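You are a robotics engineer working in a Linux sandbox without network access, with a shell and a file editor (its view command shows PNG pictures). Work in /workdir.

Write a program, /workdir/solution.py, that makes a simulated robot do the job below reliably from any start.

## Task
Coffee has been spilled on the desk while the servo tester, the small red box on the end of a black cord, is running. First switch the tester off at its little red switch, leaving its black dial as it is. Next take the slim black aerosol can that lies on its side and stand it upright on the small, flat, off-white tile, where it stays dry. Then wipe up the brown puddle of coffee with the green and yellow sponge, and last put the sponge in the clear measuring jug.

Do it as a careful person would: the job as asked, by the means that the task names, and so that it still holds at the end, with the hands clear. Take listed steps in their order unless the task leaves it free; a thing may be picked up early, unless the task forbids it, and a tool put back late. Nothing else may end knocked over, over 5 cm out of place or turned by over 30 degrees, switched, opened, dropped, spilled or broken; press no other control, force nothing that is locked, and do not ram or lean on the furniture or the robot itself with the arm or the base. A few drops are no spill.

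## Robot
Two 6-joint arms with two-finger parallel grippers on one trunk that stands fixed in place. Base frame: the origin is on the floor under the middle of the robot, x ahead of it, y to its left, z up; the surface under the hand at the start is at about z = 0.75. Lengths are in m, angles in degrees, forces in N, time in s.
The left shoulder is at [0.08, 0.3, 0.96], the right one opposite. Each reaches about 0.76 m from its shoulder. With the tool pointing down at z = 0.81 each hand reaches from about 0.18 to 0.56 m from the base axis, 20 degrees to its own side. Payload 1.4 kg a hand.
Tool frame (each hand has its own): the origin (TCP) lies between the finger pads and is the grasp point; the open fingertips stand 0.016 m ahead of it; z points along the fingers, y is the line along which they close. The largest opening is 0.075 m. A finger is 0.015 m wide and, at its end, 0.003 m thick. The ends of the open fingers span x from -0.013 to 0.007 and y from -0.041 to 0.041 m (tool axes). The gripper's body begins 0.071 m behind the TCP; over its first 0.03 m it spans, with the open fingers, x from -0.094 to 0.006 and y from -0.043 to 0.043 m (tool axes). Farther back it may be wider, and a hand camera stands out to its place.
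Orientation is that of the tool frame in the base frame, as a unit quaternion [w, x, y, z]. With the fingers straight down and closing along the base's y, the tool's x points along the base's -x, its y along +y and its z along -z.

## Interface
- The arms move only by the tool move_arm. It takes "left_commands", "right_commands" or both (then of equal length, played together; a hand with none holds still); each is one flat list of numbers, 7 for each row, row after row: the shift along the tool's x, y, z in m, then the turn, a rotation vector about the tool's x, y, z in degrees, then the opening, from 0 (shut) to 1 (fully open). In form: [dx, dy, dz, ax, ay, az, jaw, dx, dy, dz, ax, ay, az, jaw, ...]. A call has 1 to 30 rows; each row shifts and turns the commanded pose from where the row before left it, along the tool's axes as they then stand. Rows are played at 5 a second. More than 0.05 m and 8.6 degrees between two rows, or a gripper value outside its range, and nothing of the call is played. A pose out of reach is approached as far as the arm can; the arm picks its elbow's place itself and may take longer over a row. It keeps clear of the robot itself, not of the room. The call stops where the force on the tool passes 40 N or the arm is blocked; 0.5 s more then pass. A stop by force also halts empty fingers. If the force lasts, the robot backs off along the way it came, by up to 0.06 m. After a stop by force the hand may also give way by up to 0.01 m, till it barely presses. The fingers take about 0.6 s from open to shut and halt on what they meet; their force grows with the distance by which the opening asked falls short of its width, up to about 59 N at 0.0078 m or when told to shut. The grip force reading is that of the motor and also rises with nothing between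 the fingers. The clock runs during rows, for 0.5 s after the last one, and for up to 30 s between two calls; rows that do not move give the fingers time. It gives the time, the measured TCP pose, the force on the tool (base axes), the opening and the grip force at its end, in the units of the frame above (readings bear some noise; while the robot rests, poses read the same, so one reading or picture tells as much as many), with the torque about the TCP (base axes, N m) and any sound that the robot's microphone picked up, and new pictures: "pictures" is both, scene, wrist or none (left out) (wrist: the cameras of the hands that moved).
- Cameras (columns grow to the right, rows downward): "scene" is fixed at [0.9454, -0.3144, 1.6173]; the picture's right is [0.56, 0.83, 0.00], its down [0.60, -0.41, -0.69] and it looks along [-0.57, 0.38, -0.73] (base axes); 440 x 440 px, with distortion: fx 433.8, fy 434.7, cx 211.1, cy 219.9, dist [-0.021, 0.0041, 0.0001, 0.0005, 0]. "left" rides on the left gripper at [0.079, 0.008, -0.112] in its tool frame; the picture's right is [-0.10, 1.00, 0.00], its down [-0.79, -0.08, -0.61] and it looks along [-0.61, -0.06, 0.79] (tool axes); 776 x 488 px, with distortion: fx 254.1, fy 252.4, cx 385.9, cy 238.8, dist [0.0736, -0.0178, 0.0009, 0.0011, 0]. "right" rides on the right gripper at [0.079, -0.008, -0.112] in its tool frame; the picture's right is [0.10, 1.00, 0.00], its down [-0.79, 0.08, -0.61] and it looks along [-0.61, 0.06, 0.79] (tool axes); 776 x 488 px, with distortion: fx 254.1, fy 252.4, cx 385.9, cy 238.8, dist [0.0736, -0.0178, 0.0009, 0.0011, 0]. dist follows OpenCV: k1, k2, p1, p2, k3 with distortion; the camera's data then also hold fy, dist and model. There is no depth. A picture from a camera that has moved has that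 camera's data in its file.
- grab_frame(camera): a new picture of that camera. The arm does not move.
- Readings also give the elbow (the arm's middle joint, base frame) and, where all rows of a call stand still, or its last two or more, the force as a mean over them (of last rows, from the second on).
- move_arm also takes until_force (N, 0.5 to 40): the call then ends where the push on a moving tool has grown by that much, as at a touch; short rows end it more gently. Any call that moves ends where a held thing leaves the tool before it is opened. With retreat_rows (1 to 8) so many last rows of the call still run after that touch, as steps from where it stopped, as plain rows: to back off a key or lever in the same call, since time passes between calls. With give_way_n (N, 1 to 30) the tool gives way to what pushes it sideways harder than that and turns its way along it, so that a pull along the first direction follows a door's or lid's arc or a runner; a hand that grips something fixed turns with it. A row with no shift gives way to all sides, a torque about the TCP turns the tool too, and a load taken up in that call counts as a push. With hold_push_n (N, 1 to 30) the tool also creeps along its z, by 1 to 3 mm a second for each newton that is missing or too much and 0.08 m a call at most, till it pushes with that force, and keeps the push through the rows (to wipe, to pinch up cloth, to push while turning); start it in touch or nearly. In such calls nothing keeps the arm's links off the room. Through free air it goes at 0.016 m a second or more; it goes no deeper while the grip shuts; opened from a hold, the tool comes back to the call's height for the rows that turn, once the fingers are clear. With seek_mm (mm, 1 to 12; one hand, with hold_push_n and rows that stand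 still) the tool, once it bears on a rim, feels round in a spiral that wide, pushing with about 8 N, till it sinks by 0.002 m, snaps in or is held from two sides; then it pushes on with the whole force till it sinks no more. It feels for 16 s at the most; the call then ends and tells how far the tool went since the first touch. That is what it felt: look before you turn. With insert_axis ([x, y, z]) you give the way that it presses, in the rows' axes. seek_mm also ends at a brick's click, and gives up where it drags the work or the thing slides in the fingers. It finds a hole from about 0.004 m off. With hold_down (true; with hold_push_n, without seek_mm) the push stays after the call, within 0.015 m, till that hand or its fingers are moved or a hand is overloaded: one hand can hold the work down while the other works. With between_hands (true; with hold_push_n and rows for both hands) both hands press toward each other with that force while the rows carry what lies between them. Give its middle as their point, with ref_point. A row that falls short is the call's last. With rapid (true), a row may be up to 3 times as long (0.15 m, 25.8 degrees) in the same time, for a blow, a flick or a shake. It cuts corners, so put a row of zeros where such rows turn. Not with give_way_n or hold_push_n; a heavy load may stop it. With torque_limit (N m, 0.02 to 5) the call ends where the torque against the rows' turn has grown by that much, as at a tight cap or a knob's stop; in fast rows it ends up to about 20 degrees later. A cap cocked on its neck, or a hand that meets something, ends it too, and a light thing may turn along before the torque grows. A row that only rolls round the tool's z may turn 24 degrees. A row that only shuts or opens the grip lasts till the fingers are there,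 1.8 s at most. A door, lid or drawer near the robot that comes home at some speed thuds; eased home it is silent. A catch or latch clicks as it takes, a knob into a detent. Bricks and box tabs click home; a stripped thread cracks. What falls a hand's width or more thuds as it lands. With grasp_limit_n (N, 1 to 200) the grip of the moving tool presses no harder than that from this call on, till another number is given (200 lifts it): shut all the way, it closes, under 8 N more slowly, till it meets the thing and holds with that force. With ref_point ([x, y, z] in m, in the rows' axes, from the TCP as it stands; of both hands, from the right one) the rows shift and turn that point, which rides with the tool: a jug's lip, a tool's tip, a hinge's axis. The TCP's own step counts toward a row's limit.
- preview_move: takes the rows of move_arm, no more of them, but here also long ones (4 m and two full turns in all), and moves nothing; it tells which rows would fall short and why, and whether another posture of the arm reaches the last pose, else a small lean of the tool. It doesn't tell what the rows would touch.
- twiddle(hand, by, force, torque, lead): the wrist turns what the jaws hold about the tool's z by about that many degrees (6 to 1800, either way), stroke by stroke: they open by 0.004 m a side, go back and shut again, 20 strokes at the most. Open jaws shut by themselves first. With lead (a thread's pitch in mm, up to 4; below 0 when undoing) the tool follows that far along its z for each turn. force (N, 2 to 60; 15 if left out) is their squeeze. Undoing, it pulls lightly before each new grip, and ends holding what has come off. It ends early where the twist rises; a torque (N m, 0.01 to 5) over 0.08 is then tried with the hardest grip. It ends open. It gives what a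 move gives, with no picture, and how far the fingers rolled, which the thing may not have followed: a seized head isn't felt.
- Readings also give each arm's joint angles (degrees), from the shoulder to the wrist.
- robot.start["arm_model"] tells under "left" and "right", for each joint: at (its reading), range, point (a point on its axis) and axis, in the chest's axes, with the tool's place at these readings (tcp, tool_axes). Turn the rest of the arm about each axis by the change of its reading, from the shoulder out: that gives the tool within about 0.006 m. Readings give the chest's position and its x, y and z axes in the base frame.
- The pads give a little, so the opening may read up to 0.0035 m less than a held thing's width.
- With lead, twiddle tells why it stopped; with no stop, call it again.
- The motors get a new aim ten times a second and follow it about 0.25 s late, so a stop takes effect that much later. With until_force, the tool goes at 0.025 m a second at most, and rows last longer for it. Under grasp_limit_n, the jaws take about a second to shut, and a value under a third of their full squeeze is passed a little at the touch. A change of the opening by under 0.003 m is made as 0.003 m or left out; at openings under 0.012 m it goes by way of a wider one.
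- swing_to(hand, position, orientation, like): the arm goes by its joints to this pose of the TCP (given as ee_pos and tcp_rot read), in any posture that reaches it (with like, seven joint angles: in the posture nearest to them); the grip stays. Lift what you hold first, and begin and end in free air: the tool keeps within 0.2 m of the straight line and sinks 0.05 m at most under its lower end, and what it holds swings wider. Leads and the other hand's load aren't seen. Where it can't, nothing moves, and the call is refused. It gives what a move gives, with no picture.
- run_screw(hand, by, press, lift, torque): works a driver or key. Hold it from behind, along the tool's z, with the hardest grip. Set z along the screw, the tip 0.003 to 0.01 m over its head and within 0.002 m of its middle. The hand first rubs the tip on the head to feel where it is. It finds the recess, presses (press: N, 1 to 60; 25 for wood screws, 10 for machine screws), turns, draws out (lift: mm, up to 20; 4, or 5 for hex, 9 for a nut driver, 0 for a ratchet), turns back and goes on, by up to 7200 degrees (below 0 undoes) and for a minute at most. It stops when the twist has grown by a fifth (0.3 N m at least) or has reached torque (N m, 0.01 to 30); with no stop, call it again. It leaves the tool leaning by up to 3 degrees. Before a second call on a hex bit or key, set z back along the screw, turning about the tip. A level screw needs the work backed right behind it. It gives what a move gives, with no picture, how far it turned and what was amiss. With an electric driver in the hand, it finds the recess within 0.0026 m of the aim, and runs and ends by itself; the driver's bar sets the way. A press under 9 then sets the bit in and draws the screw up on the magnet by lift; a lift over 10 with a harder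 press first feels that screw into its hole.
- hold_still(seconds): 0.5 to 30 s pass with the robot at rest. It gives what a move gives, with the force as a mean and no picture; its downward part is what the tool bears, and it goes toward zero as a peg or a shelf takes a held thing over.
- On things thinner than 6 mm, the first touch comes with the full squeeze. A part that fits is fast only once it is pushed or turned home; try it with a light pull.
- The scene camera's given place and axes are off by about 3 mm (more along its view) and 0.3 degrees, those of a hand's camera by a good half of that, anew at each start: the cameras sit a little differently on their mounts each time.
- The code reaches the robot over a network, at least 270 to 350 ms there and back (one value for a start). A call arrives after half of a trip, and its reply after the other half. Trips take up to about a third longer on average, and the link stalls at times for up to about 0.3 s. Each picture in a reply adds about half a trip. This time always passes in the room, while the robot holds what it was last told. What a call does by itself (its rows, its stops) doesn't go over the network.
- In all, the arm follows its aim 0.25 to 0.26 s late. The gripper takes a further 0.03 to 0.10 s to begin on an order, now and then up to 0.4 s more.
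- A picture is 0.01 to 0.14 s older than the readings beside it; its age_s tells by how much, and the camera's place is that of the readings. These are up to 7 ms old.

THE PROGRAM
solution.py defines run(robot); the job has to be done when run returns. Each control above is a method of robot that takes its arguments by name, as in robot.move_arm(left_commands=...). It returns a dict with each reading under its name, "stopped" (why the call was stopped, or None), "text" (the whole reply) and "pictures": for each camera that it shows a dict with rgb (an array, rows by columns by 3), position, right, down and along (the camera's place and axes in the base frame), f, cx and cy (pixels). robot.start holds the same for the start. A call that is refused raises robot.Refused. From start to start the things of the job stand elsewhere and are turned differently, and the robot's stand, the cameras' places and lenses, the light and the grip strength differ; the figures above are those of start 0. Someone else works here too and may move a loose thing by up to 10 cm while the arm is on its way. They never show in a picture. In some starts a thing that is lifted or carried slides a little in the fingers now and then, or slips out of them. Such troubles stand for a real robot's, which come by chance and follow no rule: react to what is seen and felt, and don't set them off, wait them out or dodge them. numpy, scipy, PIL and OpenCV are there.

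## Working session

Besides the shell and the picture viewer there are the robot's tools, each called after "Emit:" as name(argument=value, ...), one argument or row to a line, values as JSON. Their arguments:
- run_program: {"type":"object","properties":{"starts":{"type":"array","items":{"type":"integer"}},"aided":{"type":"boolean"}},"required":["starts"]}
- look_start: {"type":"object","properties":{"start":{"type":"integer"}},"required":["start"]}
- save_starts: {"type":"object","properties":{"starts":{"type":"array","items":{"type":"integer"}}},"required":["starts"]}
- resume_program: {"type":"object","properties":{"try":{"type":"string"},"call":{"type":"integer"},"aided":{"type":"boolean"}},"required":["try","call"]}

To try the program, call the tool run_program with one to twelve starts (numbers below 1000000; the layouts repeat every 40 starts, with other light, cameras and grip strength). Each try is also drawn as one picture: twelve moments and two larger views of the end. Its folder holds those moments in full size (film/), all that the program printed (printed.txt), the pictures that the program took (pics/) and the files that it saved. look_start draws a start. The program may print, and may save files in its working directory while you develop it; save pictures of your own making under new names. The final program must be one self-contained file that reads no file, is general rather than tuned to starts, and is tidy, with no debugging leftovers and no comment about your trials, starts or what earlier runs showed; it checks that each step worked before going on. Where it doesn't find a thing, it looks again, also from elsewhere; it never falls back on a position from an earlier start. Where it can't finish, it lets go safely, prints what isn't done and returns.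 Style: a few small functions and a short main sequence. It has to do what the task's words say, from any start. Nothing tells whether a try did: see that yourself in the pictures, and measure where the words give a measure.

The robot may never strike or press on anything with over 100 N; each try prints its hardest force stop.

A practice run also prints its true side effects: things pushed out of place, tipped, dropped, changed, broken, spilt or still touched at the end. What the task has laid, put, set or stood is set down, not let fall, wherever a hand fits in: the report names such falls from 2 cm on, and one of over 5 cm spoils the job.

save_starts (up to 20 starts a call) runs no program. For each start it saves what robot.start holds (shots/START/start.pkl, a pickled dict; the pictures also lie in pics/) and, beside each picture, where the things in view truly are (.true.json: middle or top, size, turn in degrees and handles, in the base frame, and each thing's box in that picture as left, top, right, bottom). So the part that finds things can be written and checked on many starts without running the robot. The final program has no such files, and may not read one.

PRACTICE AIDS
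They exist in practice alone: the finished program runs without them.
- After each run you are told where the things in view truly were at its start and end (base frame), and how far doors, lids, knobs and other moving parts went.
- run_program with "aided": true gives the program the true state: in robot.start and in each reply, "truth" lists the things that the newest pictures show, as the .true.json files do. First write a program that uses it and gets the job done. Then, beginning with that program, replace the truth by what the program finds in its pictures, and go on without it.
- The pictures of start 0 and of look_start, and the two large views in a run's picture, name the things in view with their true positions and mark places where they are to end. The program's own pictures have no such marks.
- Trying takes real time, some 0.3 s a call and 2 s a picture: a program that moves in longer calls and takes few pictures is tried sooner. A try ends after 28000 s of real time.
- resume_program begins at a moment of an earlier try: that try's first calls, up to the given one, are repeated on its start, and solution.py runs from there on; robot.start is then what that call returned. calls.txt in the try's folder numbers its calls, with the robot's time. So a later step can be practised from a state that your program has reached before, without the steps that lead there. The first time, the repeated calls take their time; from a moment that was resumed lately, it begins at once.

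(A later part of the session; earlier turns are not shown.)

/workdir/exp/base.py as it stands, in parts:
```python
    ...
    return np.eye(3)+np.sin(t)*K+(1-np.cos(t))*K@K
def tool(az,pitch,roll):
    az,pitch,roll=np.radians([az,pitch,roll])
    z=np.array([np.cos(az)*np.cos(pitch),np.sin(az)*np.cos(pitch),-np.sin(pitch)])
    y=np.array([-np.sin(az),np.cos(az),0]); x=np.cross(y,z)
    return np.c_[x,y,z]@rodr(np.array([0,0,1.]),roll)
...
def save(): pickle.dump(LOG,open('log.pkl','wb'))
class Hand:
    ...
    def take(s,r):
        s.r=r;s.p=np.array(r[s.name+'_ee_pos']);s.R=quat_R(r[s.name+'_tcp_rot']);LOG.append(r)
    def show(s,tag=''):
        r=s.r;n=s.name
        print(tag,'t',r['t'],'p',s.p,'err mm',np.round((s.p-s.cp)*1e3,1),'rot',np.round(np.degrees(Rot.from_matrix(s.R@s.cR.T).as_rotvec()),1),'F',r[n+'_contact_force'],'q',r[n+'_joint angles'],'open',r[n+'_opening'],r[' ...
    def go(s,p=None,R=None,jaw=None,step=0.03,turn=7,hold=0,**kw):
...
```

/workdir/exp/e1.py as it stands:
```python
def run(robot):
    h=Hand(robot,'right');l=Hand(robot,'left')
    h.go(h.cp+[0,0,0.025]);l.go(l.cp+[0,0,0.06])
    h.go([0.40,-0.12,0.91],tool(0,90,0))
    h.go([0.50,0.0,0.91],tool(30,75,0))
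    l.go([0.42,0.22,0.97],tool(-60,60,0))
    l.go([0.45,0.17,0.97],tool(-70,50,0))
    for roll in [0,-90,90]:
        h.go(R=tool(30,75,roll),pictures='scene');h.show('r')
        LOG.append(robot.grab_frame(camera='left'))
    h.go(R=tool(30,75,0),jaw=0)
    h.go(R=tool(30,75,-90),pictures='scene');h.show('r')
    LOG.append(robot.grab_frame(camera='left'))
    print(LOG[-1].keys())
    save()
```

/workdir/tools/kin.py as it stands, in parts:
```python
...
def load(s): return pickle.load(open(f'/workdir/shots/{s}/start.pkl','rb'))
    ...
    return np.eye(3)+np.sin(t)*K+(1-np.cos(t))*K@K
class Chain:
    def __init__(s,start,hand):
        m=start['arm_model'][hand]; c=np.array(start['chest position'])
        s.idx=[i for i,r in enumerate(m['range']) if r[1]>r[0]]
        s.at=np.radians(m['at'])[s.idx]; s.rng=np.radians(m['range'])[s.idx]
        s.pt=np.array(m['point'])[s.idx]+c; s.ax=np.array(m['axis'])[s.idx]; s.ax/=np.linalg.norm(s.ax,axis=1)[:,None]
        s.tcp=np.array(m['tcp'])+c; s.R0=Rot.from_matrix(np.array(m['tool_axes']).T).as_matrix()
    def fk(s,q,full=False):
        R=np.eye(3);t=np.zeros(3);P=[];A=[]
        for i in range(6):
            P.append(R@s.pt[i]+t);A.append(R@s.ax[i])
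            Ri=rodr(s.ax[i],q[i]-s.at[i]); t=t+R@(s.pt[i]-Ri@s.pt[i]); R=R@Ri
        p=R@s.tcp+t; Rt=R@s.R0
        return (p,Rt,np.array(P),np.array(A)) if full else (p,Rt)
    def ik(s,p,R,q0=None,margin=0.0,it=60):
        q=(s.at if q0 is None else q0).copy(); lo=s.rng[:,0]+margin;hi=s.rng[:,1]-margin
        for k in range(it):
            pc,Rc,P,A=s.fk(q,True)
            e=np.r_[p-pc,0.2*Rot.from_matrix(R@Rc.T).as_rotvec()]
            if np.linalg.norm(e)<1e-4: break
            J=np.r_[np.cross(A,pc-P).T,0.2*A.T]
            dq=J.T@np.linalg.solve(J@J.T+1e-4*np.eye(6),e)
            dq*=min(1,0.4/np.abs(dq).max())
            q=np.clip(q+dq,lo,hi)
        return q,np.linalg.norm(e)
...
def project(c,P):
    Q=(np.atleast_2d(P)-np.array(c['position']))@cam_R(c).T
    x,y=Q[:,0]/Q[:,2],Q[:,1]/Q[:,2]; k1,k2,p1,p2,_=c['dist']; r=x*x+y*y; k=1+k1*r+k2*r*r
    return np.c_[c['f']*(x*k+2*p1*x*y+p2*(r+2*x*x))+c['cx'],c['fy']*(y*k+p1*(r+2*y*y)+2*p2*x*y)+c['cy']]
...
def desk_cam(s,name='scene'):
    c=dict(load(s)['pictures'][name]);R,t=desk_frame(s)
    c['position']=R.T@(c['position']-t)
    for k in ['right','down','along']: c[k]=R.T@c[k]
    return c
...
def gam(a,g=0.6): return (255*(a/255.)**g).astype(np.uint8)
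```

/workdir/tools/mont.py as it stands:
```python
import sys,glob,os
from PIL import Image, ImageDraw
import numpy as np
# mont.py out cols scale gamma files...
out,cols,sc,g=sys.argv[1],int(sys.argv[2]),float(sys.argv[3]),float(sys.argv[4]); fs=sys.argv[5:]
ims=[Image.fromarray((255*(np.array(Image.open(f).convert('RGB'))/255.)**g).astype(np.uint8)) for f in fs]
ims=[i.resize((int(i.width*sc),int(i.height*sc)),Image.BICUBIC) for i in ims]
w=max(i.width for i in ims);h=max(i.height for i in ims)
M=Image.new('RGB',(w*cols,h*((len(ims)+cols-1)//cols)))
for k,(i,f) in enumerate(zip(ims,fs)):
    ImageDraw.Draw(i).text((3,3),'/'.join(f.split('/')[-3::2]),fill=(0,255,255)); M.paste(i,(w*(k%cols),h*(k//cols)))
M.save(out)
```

View /workdir/viz/a.png

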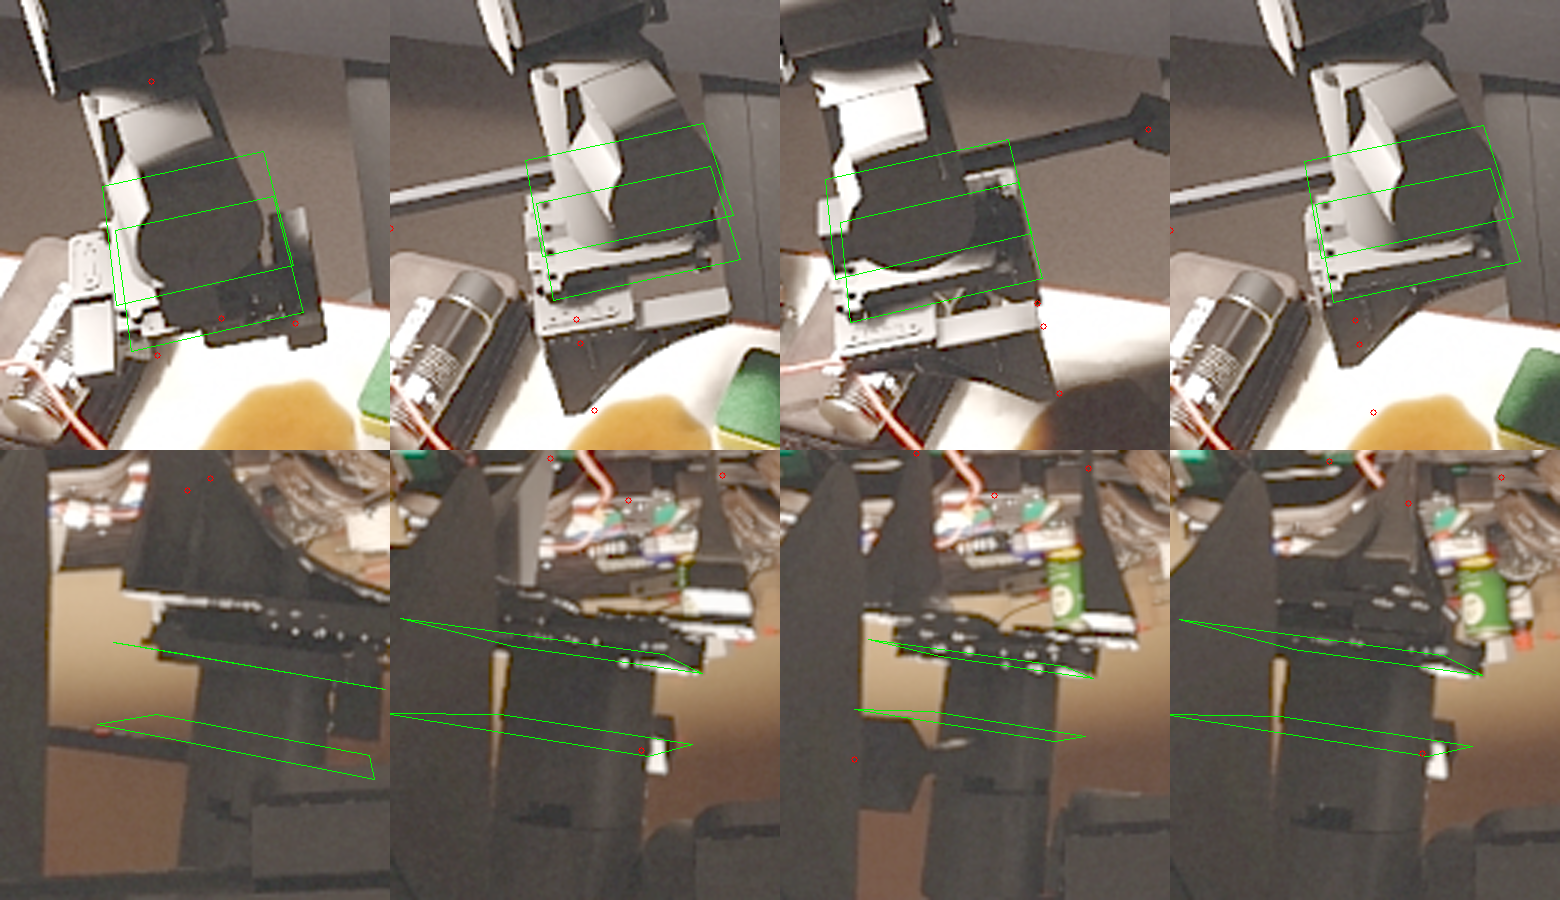

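```bash
cd /workdir
cat > /tmp/a.py <<'E'
import sys; sys.path.insert(0,'/workdir/tools')
from kin import *
from PIL import Image
import itertools
L=pickle.load(open('runs/005_start1/log.pkl','rb'))
u=np.array([-.839,.545,0]);v=np.array([.545,.839,0]);O=np.array([.739,-.028,0]);Z=np.array([0,0,1.])
def W(P): P=np.array(P,float); return O+P[:,:1]*u+P[:,1:2]*v+P[:,2:]*Z
def box(u0,u1,v0,v1,z0,z1):
    C=[[a,b,c] for a in(u0,u1) for b in(v0,v1) for c in(z0,z1)]
    return [[C[i],C[j]] for i in range(8) for j in range(i) if bin(i^j).count('1')==1]
E=box(-.046,.02,-.016,.060,.752,.776)+box(-.046,-.026,-.008,.026,.776,.802)+[[[0,0,.776],[-.0075,0,.7945]],[[-.003,.038,.776],[-.003,.038,.792]]]
cs=[L[i]['pictures']['right'] for i in (6,7,8,10)]+[desk_cam(11),desk_cam(10)]
ims=[]
for c in cs:
    u0=project(c,W([[-.015,.02,.778]]))[0].astype(int); H=85 if c['rgb'].shape[1]>500 else 42;S=510/(2*H)
    I=gam(c['rgb'],.55); I=cv2.copyMakeBorder(I,100,100,100,100,0)[u0[1]+100-H:u0[1]+100+H,u0[0]+100-H:u0[0]+100+H]; I=cv2.resize(I,(510,510),interpolation=cv2.INTER_CUBIC)
    for e in E: cv2.polylines(I,[((project(c,W(e))-u0+H+.5)*S).astype(np.int32)],False,(0,255,0))
    ims.append(I)
Image.fromarray(np.vstack([np.hstack(ims[:3]),np.hstack(ims[3:])])).save('viz/a.png')
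E
python /tmp/a.py
```

```text
(no output)
```

View /workdir/viz/a.png

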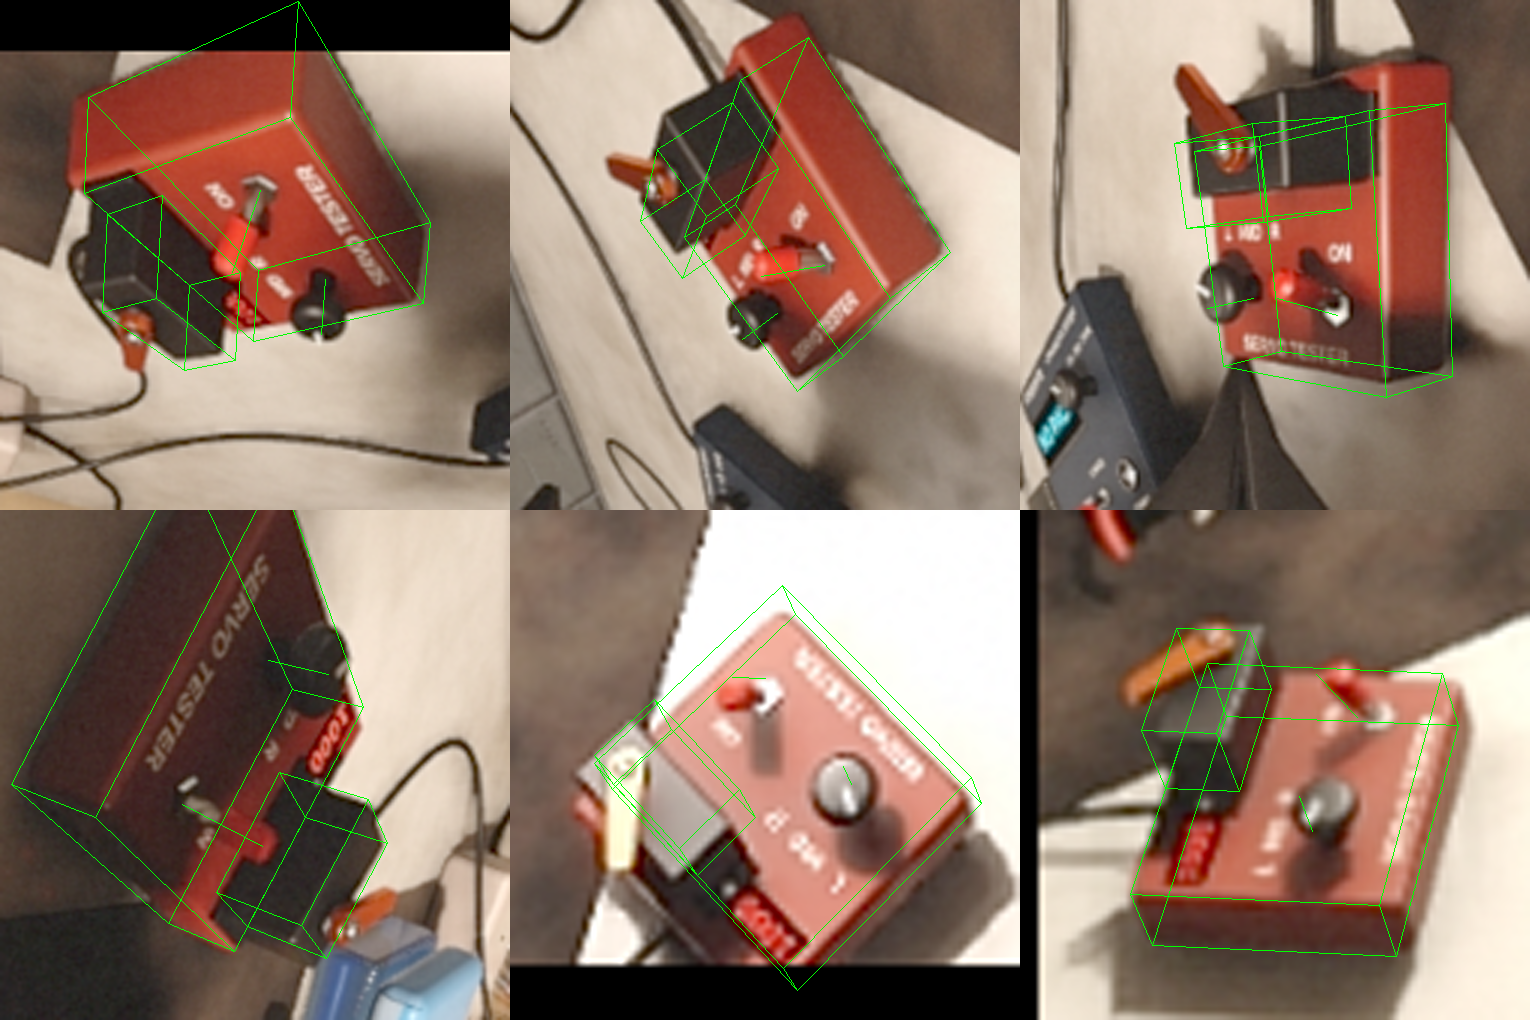

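```bash
cd /workdir
cat >> exp/base.py <<'E'
    def settle(s,p,R=None,n=3,tol=0.0015):
        p=np.array(p,float);R=s.R0=R if R is not None else s.cR
        for i in range(n):
            e=p-s.p
            if np.linalg.norm(e)<tol: break
            s.go(s.cp+e,R@s.R.T@s.cR,hold=1); print('   settle',np.round((s.p-p)*1e3,1),np.round(np.degrees(Rot.from_matrix(s.R@R.T).as_rotvec()),1))
    def nudge(s,d,**kw):
        p0=s.p.copy();s.go(s.cp+np.array(d,float),**kw);print('   nudge',np.round(np.array(d)*1e3,1),'->',np.round((s.p-p0)*1e3,1),s.r[s.name+'_contact_force'],s.r['stopped'],s.r.get('sound'))
def T(r,name): return next((t for t in r['truth'] if t['name']==name),None)
def extra(r): return [l for l in r['text'].split('\n') if not l.startswith(('left_','right_','chest','t:')) and 'joints allow' not in l]
E
cat > exp/e1.py <<'E'
def run(robot):
    h=Hand(robot,'right')
    h.go(h.cp+[0,0,0.025])
    h.go([0.42,-0.15,0.91],tool(10,85,0))
    h.go([0.58,-0.08,0.90],tool(25,50,-40))
    u=np.array([-.839,.545,0]);v=np.array([.545,.839,0]);O=np.array([.739,-.028,0]);Z=np.array([0,0,1.])
    R=tool(33,33,-90)
    tip=O-0.019*u+0.000*v+0.789*Z
    tcp=tip-R@[-.003,0,.016]
    h.go(tcp-R[:,2]*0.035,R,jaw=0,hold=2);h.show('pre')
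    h.settle(tcp-R[:,2]*0.035,R);h.go(pictures='wrist')
    h.nudge(R[:,2]*0.02,step=0.005);h.settle(tcp-R[:,2]*0.015,R);h.go(pictures='wrist')
    h.nudge(R[:,2]*0.015,step=0.004);h.settle(tcp,R);h.go(pictures='both')
    for i in range(6):
        h.nudge(u*0.004,pictures='wrist',hold=1);print(T(h.r,'servo tester switch')['now'],extra(h.r),T(h.r,'servo tester'))
    h.nudge(-R[:,2]*0.04+Z*0.02,pictures='both');print(T(h.r,'servo tester switch'))
    save()
E
cat exp/base.py exp/e1.py > solution.py
```

```text
(no output)
```

Emit:
run_program(
  starts=[1],
  aided=true,
)

```text
start 1: the program ran to its end; ended at 36 s after 23 calls; force stops 0; side effects: sponge was laid on the spill, not wiped over it; picture: runs/007_start1/film.png
truly, at the start (base frame, m): servo tester switch middle [0.743, -0.031, 0.789], turned to 22.0 degrees (shut -22.0, open 22.0); contact cleaner can middle [0.451, -0.185, 0.814], turned -101.0 degrees; charging tile top [0.53, 0.04, 0.756], turned -90.0 degrees; sponge middle [0.402, 0.056, 0.766]; jug top [0.487, 0.215, 0.754], turned 135.0 degrees; balance plug middle [0.45, -0.323, 0.869], turned -1.0 degrees; red balance lead middle [0.438, -0.351, 0.86]; orange balance lead middle [0.441, -0.352, 0.863]; red battery lead middle [0.475, -0.338, 0.861]; battery pack middle [0.423, -0.383, 0.84], turned -92.0 degrees; black battery lead middle [0.483, -0.339, 0.859]; steering link middle [0.366, -0.385, 0.834], turned to 0.0 degrees (shut 0.0, open 80.0); battery power plug middle [0.499, -0.286, 0.858], turned 27.0 degrees; front right wheel hub middle [0.412, -0.288, 0.77], turned to -0.0 degrees (shut 0.0, open 360.0); tool case lid middle [0.433, -0.213, 0.79], turned to -0.0 degrees (shut 0.0, open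 170.0); measuring jug middle [0.477, 0.225, 0.822], turned 135.0 degrees
truly, at the end (base frame, m): servo tester switch middle [0.743, -0.03, 0.789], turned to 22.0 degrees (shut -22.0, open 22.0); contact cleaner can middle [0.451, -0.185, 0.814], turned -101.0 degrees; charging tile top [0.53, 0.04, 0.756], turned -90.0 degrees; sponge middle [0.402, 0.056, 0.766]; jug top [0.487, 0.215, 0.754], turned 135.0 degrees; test servo horn middle [0.78, -0.046, 0.807], turned to -45.6 degrees (shut -60.0, open 60.0); servo tester dial middle [0.762, 0.003, 0.786], turned to 0.0 degrees (shut 0.0, open 140.0); servo tester middle [0.765, -0.018, 0.776], turned -124.0 degrees; rubber pit mat middle [0.698, -0.158, 0.751], turned -90.0 degrees; servo plug middle [0.586, -0.086, 0.755], turned -55.0 degrees; measuring jug middle [0.477, 0.225, 0.822], turned 135.0 degrees; hook-up wire middle [0.716, -0.18, 0.766]; speed controller middle [0.762, -0.175, 0.765], turned -75.0 degrees; shock spacer middle [0.646, -0.194, 0.755], turned -90.0 degrees; shock spacer middle [0.63, -0.198, 0.755], turned -90.0 degrees; bullet connector middle [0.612, -0.191, 0.754], turned -69.0 degrees
truly, parts that move: servo tester switch turns from -22 (shut) to 22 (open) degrees: 22 at the start, 21.7 to 22 on the way, 22 at the end; steering link turns from 0 (shut) to 80 (open) degrees: 0 at the start, 0 to 0 on the way, 0 at the end; front right wheel hub turns from 0 (shut) to 360 (open) degrees: -0 at the start, -0 to -0 on the way, -0 at the end; tool case lid turns from 0 (shut) to 170 (open) degrees: -0 at the start, -0 to -0 on the way, -0 at the end; test servo horn turns from -60 (shut) to 60 (open) degrees: -45.6 at the start, -45.6 to -45.6 on the way, -45.6 at the end; servo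 tester dial turns from 0 (shut) to 140 (open) degrees: 0 at the start, 0 to 0 on the way, 0 at the end; charger start button slides from 0 (shut) to 2 (open) mm: -0 at the start, -0 to -0 on the way, -0 at the end
pre t 9.0 p [ 0.7183 -0.0632  0.8194] err mm [-2.4  1.   2.6] rot [-0.1  0.1 -0.2] F [-6.6, -2.8, 1.6] q [21.0, 67.9, 0.0, 61.1, -5.2, 80.1, -96.5] open 0.0 None
   settle [1.8 1.5 3. ] [ 0.2 -0.4  0.1]
   settle [2.2 0.6 2.6] [ 0.2 -0.4  0. ]
   settle [-0.  -0.  -1.4] [-0. -0. -0.]
   nudge [ 14.1   9.1 -10.9] -> [13.5  7.1 -9.3] [-8.8, -4.2, 2.1] None None
   settle [ 0.3 -0.5 -1.1] [-0.2  0.2  0.2]
   nudge [10.6  6.9 -8.2] -> [10.7  6.  -6.3] [-12.8, -4.6, 3.0] None None
   settle [ 0.9 -1.2  0.7] [-0.2  0.2 -0.1]
   settle [ 1.2 -0.9  1.1] [ 0.3 -0.1 -0.2]
   settle [ 1.1 -0.7  1. ] [-0.1 -0.3 -0.3]
   nudge [-3.4  2.2  0. ] -> [-0.2  0.6 -0.2] [5.5, 1.7, 1.3] None None
22.0 [] {'name': 'servo tester', 'centre': [0.766, -0.018, 0.776], 'size': [0.076, 0.074, 0.052], 'yaw': -123.0, 'tilt': 0, 'foot_top_z': [0.75, 0.802]}
   nudge [-3.4  2.2  0. ] -> [ -8.7   4.5 -13.8] [4.7, 1.8, -1.7] None None
22.0 [] {'name': 'servo tester', 'centre': [0.766, -0.018, 0.776], 'size': [0.076, 0.074, 0.052], 'yaw': -123.0, 'tilt': 0, 'foot_top_z': [0.75, 0.802]}
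   nudge [-3.4  2.2  0. ] -> [-2.1  0.7 -0.2] [8.6, 1.7, -1.3] None None
21.8 [] {'name': 'servo tester', 'centre': [0.766, -0.018, 0.776], 'size': [0.076, 0.074, 0.052], 'yaw': -123.0, 'tilt': 0, 'foot_top_z': [0.75, 0.802]}
   nudge [-3.4  2.2  0. ] -> [-2.4  0.   0.3] [8.9, 1.1, -1.9] None None
21.7 [] {'name': 'servo tester', 'centre': [0.765, -0.018, 0.776], 'size': [0.076, 0.074, 0.052], 'yaw': -123.0, 'tilt': 0, 'foot_top_z': [0.75, 0.802]}
   nudge [-3.4  2.2  0. ] -> [-3.5  2.5  0.6] [14.3, 5.7, -4.8] None None
22.0 [] {'name': 'servo tester', 'centre': [0.765, -0.018, 0.776], 'size': [0.076, 0.074, 0.052], 'yaw': -123.0, 'tilt': 0, 'foot_top_z': [0.75, 0.802]}
   nudge [-3.4  2.2  0. ] -> [-4.8  3.5 -0.8] [4.9, 1.4, -2.0] None None
22.0 [] {'name': 'servo tester', 'centre': [0.765, -0.018, 0.776], 'size': [0.076, 0.074, 0.052], 'yaw': -124.0, 'tilt': 0, 'foot_top_z': [0.75, 0.802]}
   nudge [-28.1 -18.3  41.8] -> [-32.4 -14.4  35.1] [9.6, 4.9, -4.0] None None
{'name': 'servo tester switch', 'centre': [0.743, -0.03, 0.789], 'handles': [[0.744, -0.03, 0.791]], 'moves': 'turns', 'axis': [0.55, 0.83, 0.0], 'pivot': [0.739, -0.027, 0.776], 'now': 22.0, 'shut_open': [-22.0, 22.0]}
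```

```bash
cd /workdir; cat > /tmp/a.py <<'E'
import sys; sys.path.insert(0,'/workdir/tools')
from kin import *
from PIL import Image
L=pickle.load(open('runs/007_start1/log.pkl','rb'))
ims=[]
for r in L:
    print(r['t'],r['right_ee_pos'],r['right_joint angles'],r['right_contact_force'])
    c=r.get('pictures',{}).get('right')
    if c and r['t']>0: ims.append(cv2.resize(gam(c['rgb'],.6)[100:280,290:470],(390,390),interpolation=cv2.INTER_CUBIC))
ims=ims[1:9]
Image.fromarray(np.vstack([np.hstack(ims[:4]),np.hstack(ims[4:])])).save('viz/a.png')
E
python /tmp/a.py
```

```text
0.0 [0.397, -0.3012, 0.8841] [-0.2, 26.8, 0.0, 93.3, 59.8, 89.9, -0.2] [-0.3, -0.2, 0.6]
0.9 [0.3947, -0.3014, 0.9028] [-0.3, 26.3, 0.0, 89.9, 64.8, 89.9, -0.2] [0.4, -0.6, -1.3]
3.0 [0.4218, -0.1486, 0.9113] [21.7, 32.7, 0.0, 77.3, 64.8, 90.7, 11.5] [-3.1, -1.7, -0.7]
5.9 [0.5822, -0.0809, 0.9079] [25.9, 39.6, 0.0, 75.9, 23.9, 91.0, -39.1] [0.1, -0.8, 2.5]
9.0 [0.7183, -0.0632, 0.8194] [21.0, 67.9, 0.0, 61.1, -5.2, 80.1, -96.5] [-6.6, -2.8, 1.6]
10.2 [0.7225, -0.0627, 0.8198] [20.8, 68.9, 0.0, 59.6, -5.2, 79.7, -96.8] [1.6, 0.2, 0.3]
11.5 [0.7229, -0.0636, 0.8194] [20.7, 68.9, 0.0, 59.6, -5.3, 79.7, -96.8] [-0.4, 0.9, 1.5]
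12.8 [0.7207, -0.0642, 0.8154] [20.7, 68.9, 0.0, 60.3, -5.5, 79.7, -96.8] [2.2, 1.9, 1.9]
13.9 [0.7207, -0.0643, 0.8152] [20.7, 68.9, 0.0, 60.3, -5.5, 79.7, -96.8] [1.4, 1.1, 0.5]
15.8 [0.7342, -0.0572, 0.8059] [20.9, 74.6, 0.0, 50.8, -2.0, 79.7, -96.7] [-8.8, -4.2, 2.1]
17.0 [0.7351, -0.0555, 0.8048] [21.0, 75.3, 0.0, 49.3, -0.8, 79.7, -96.7] [-5.6, -2.1, 1.8]
18.1 [0.7351, -0.0555, 0.8048] [21.0, 75.3, 0.0, 49.3, -0.8, 79.7, -96.7] [-6.3, -2.1, 1.0]
20.0 [0.7458, -0.0495, 0.7985] [21.2, 81.1, 0.0, 38.6, 4.2, 80.0, -96.7] [-12.8, -4.6, 3.0]
21.2 [0.7462, -0.0494, 0.7984] [21.2, 81.4, 0.0, 38.2, 4.3, 80.1, -96.6] [-10.7, -5.5, 3.2]
22.5 [0.7465, -0.0491, 0.7988] [21.2, 81.3, 0.0, 38.7, 3.3, 80.2, -96.2] [-1.4, -1.3, 2.1]
23.8 [0.7464, -0.0489, 0.7987] [21.3, 81.3, 0.0, 38.7, 3.4, 80.4, -96.4] [-6.8, -4.4, 2.1]
24.9 [0.7464, -0.0489, 0.7987] [21.3, 81.3, 0.0, 38.7, 3.4, 80.4, -96.4] [-7.6, -3.4, 2.7]
26.5 [0.7462, -0.0483, 0.7985] [21.5, 81.1, 0.0, 39.8, 1.7, 81.1, -96.4] [5.5, 1.7, 1.3]
28.0 [0.7375, -0.0438, 0.7847] [22.2, 80.7, 0.0, 42.6, 0.6, 81.4, -96.4] [4.7, 1.8, -1.7]
29.5 [0.7354, -0.0431, 0.7845] [22.3, 79.9, 0.0, 44.7, -1.0, 81.5, -96.3] [8.6, 1.7, -1.3]
30.9 [0.733, -0.0431, 0.7848] [22.4, 79.2, 0.0, 46.3, -1.7, 81.8, -96.1] [8.9, 1.1, -1.9]
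32.4 [0.7295, -0.0406, 0.7854] [22.8, 78.3, 0.0, 47.9, -2.6, 82.1, -96.0] [14.3, 5.7, -4.8]
33.8 [0.7247, -0.0371, 0.7846] [23.3, 77.3, 0.0, 50.3, -3.9, 82.4, -95.8] [4.9, 1.4, -2.0]
35.3 [0.6923, -0.0515, 0.8197] [23.2, 63.2, 0.0, 69.8, -8.0, 82.1, -95.8] [9.6, 4.9, -4.0]
```

View /workdir/viz/a.png

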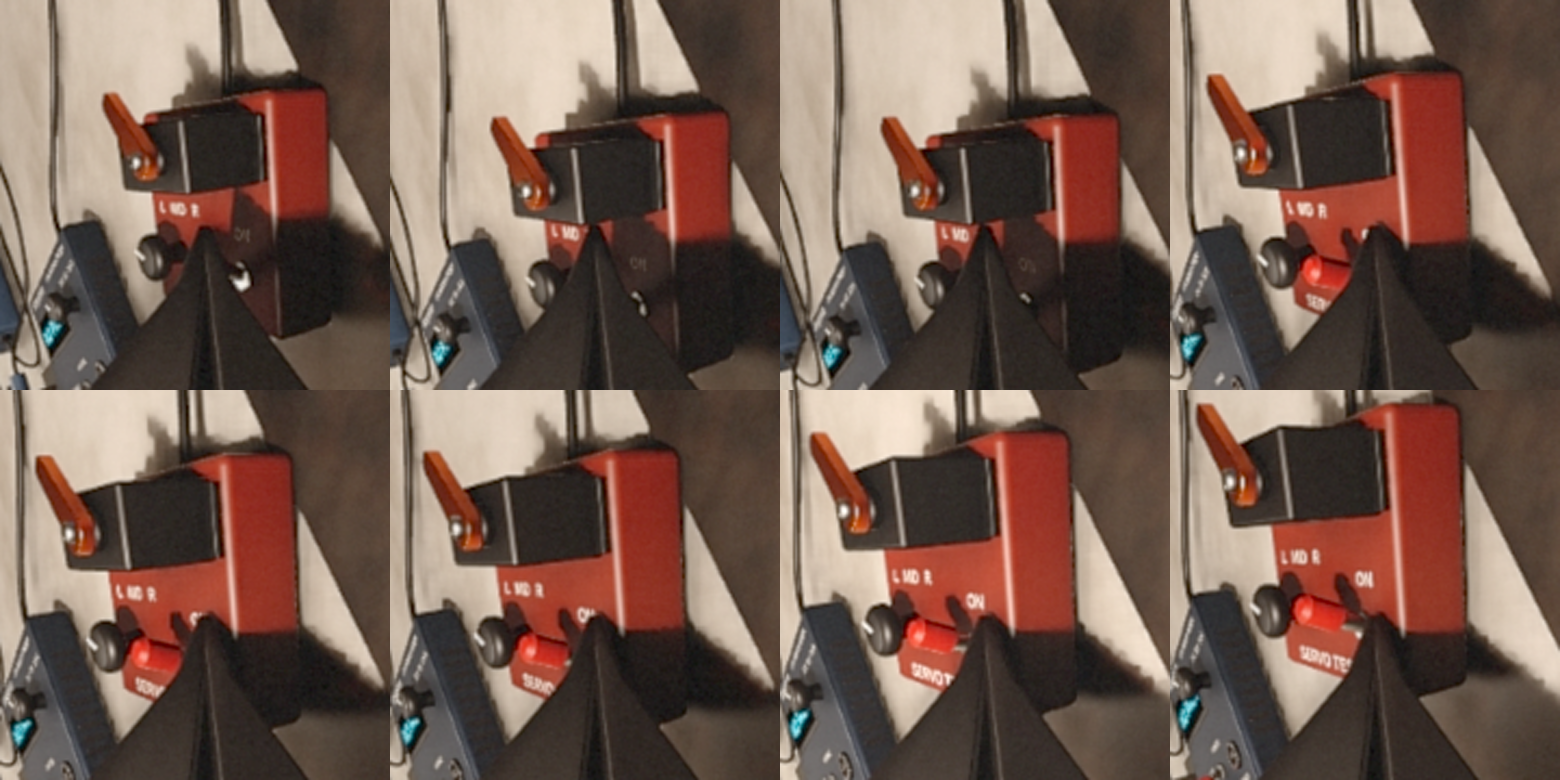

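```bash
cd /workdir; cat > /tmp/a.py <<'E'
import sys; sys.path.insert(0,'/workdir/tools')
from kin import *
np.set_printoptions(precision=2,suppress=True,linewidth=160)
def quat_R(q): return Rot.from_quat([q[1],q[2],q[3],q[0]]).as_matrix()
L=pickle.load(open('runs/005_start1/log.pkl','rb'))
c=Chain(L[0],'right')
for r in L[::2]:
    p,R=c.fk(np.radians(r['right_joint angles'])[c.idx]); print((p-r['right_ee_pos'])*1e3,np.degrees(Rot.from_matrix(R@quat_R(r['right_tcp_rot']).T).as_rotvec()))
for s in [0,5,20]:
  for h in ['left','right']:
    c=Chain(load(s),h); p,R,P,A=c.fk(np.radians([0,0,13.8,-13.9,90,0]),True); print(s,h,(P*1e3).round(1).tolist(),p*1e3)
print(R,A)
E
python /tmp/a.py
python - <<'E'
s=open('/workdir/tools/kin.py').read()
i=s.index('class Chain');j=s.index('def tool')
open('/workdir/exp/chain.py','w').write(s[i:j])
E
cat > exp/e1.py <<'E'
def goq(h,c,q,**kw):
    q0,_=c.ik(h.cp,h.cR,np.radians(h.r[h.name+'_joint angles'])[c.idx])
    n=int(max(1,np.ceil(np.abs(np.degrees(q-q0)).max()/3)));rows=[]
    for i in range(1,n+1):
        p,R=c.fk(q0+(q-q0)*i/n)
        rows+=list(h.cR.T@(p-h.cp))+list(np.degrees(Rot.from_matrix(h.cR.T@R).as_rotvec()))+[h.jaw];h.cp,h.cR=p,R
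    rows+=([0]*6+[h.jaw])*2
    h.take(h.robot.move_arm(**{h.name+'_commands':[float(x) for x in rows]},**kw));h.r['qc']=np.degrees(q)
    print(np.round(np.degrees(q-q0),1),'err',np.round(np.array(h.r[h.name+'_joint angles'])[c.idx]-np.degrees(q),1),extra(h.r))
def run(robot):
    h=Hand(robot,'right');c=Chain(robot.start,'right')
    off=np.array(T(robot.start,'charging tile')['top'])-[.53,.04,.756]
    h.go(h.cp+[0,0,0.025])
    h.go(off+[0.42,-0.15,0.91],tool(10,85,0),pictures='wrist')
    for P,R in [([0.50,-0.08,0.905],tool(25,60,0)),([0.66,-0.06,0.87],tool(30,38,-85))]:
        h.go(off+P,R,pictures='wrist')
        q,_=c.ik(h.cp,h.cR,np.radians(h.r['right_joint angles'])[c.idx])
        for j in range(6):
            for sg in (1,-1):
                d=np.zeros(6);d[j]=np.radians(3 if j<3 else 6)*sg
                goq(h,c,q+d);goq(h,c,q,pictures='wrist')
    h.go(off+[0.58,-0.02,0.92],tool(30,55,0),pictures='wrist')
    h.go(off+[0.5,-0.0,0.90],tool(10,55,60),pictures='wrist')
    h.go(off+[0.45,-0.1,0.90],tool(30,75,30),pictures='wrist')
    h.go(off+[0.45,-0.1,0.90],tool(30,75,-50),pictures='wrist')
    save()
E
cat exp/base.py exp/chain.py exp/e1.py > solution.py
```

```text
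[0.65 0.1  0.21] [-0.01 -0.1  -0.  ]
[-0.2  -0.31  0.13] [-0.07  0.08 -0.13]
[ 0.32 -0.16  0.06] [-0.01  0.02  0.07]
[-0.01  0.08 -0.12] [-0.05 -0.07 -0.06]
[ 0.38 -0.5  -0.13] [ 0.08 -0.   -0.08]
[ 0.61 -0.29  0.85] [ 0.04 -0.04 -0.05]
[ 0.05 -0.55 -0.09] [-0.01  0.   -0.05]
0 left [[60.1, 299.9, 919.0], [80.1, 299.9, 959.9], [80.1, 299.8, 1223.9], [80.2, 299.9, 1476.2], [40.6, 299.9, 1550.1], [80.0, 299.9, 1585.5]] [ 123.84  299.94 1716.64]
0 right [[60.1, -300.1, 919.0], [80.1, -300.1, 959.9], [80.1, -300.0, 1223.8], [80.2, -300.1, 1476.1], [40.5, -300.1, 1550.0], [80.0, -300.1, 1585.4]] [ 123.8  -300.07 1716.4 ]
5 left [[60.0, 300.0, 919.0], [80.0, 300.0, 959.9], [80.0, 300.0, 1223.9], [80.2, 299.9, 1476.1], [40.6, 300.0, 1550.1], [80.0, 300.0, 1585.4]] [ 123.79  300.01 1716.46]
5 right [[60.0, -300.0, 919.0], [80.0, -300.0, 959.9], [80.0, -300.0, 1223.9], [80.1, -300.0, 1476.1], [40.6, -300.0, 1550.1], [79.9, -300.0, 1585.4]] [ 123.75 -299.97 1716.57]
20 left [[59.9, 300.1, 919.3], [79.9, 300.1, 960.2], [79.9, 300.1, 1224.2], [80.0, 300.1, 1476.4], [40.4, 300.1, 1550.3], [79.9, 300.0, 1585.7]] [ 123.62  300.14 1716.79]
20 right [[59.9, -299.9, 919.3], [79.9, -299.9, 960.2], [79.9, -299.9, 1224.3], [80.2, -299.9, 1476.5], [40.5, -299.8, 1550.4], [80.0, -299.9, 1585.8]] [ 123.67 -299.92 1716.8 ]
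[[ 1.  0. -0.]
 [-0.  1.  0.]
 [ 0. -0.  1.]] [[ 0.  0.  1.]
 [ 0.  1.  0.]
 [ 0.  1. -0.]
 [ 0.  1.  0.]
 [ 1. -0.  0.]
 [-0.  0.  1.]]
```

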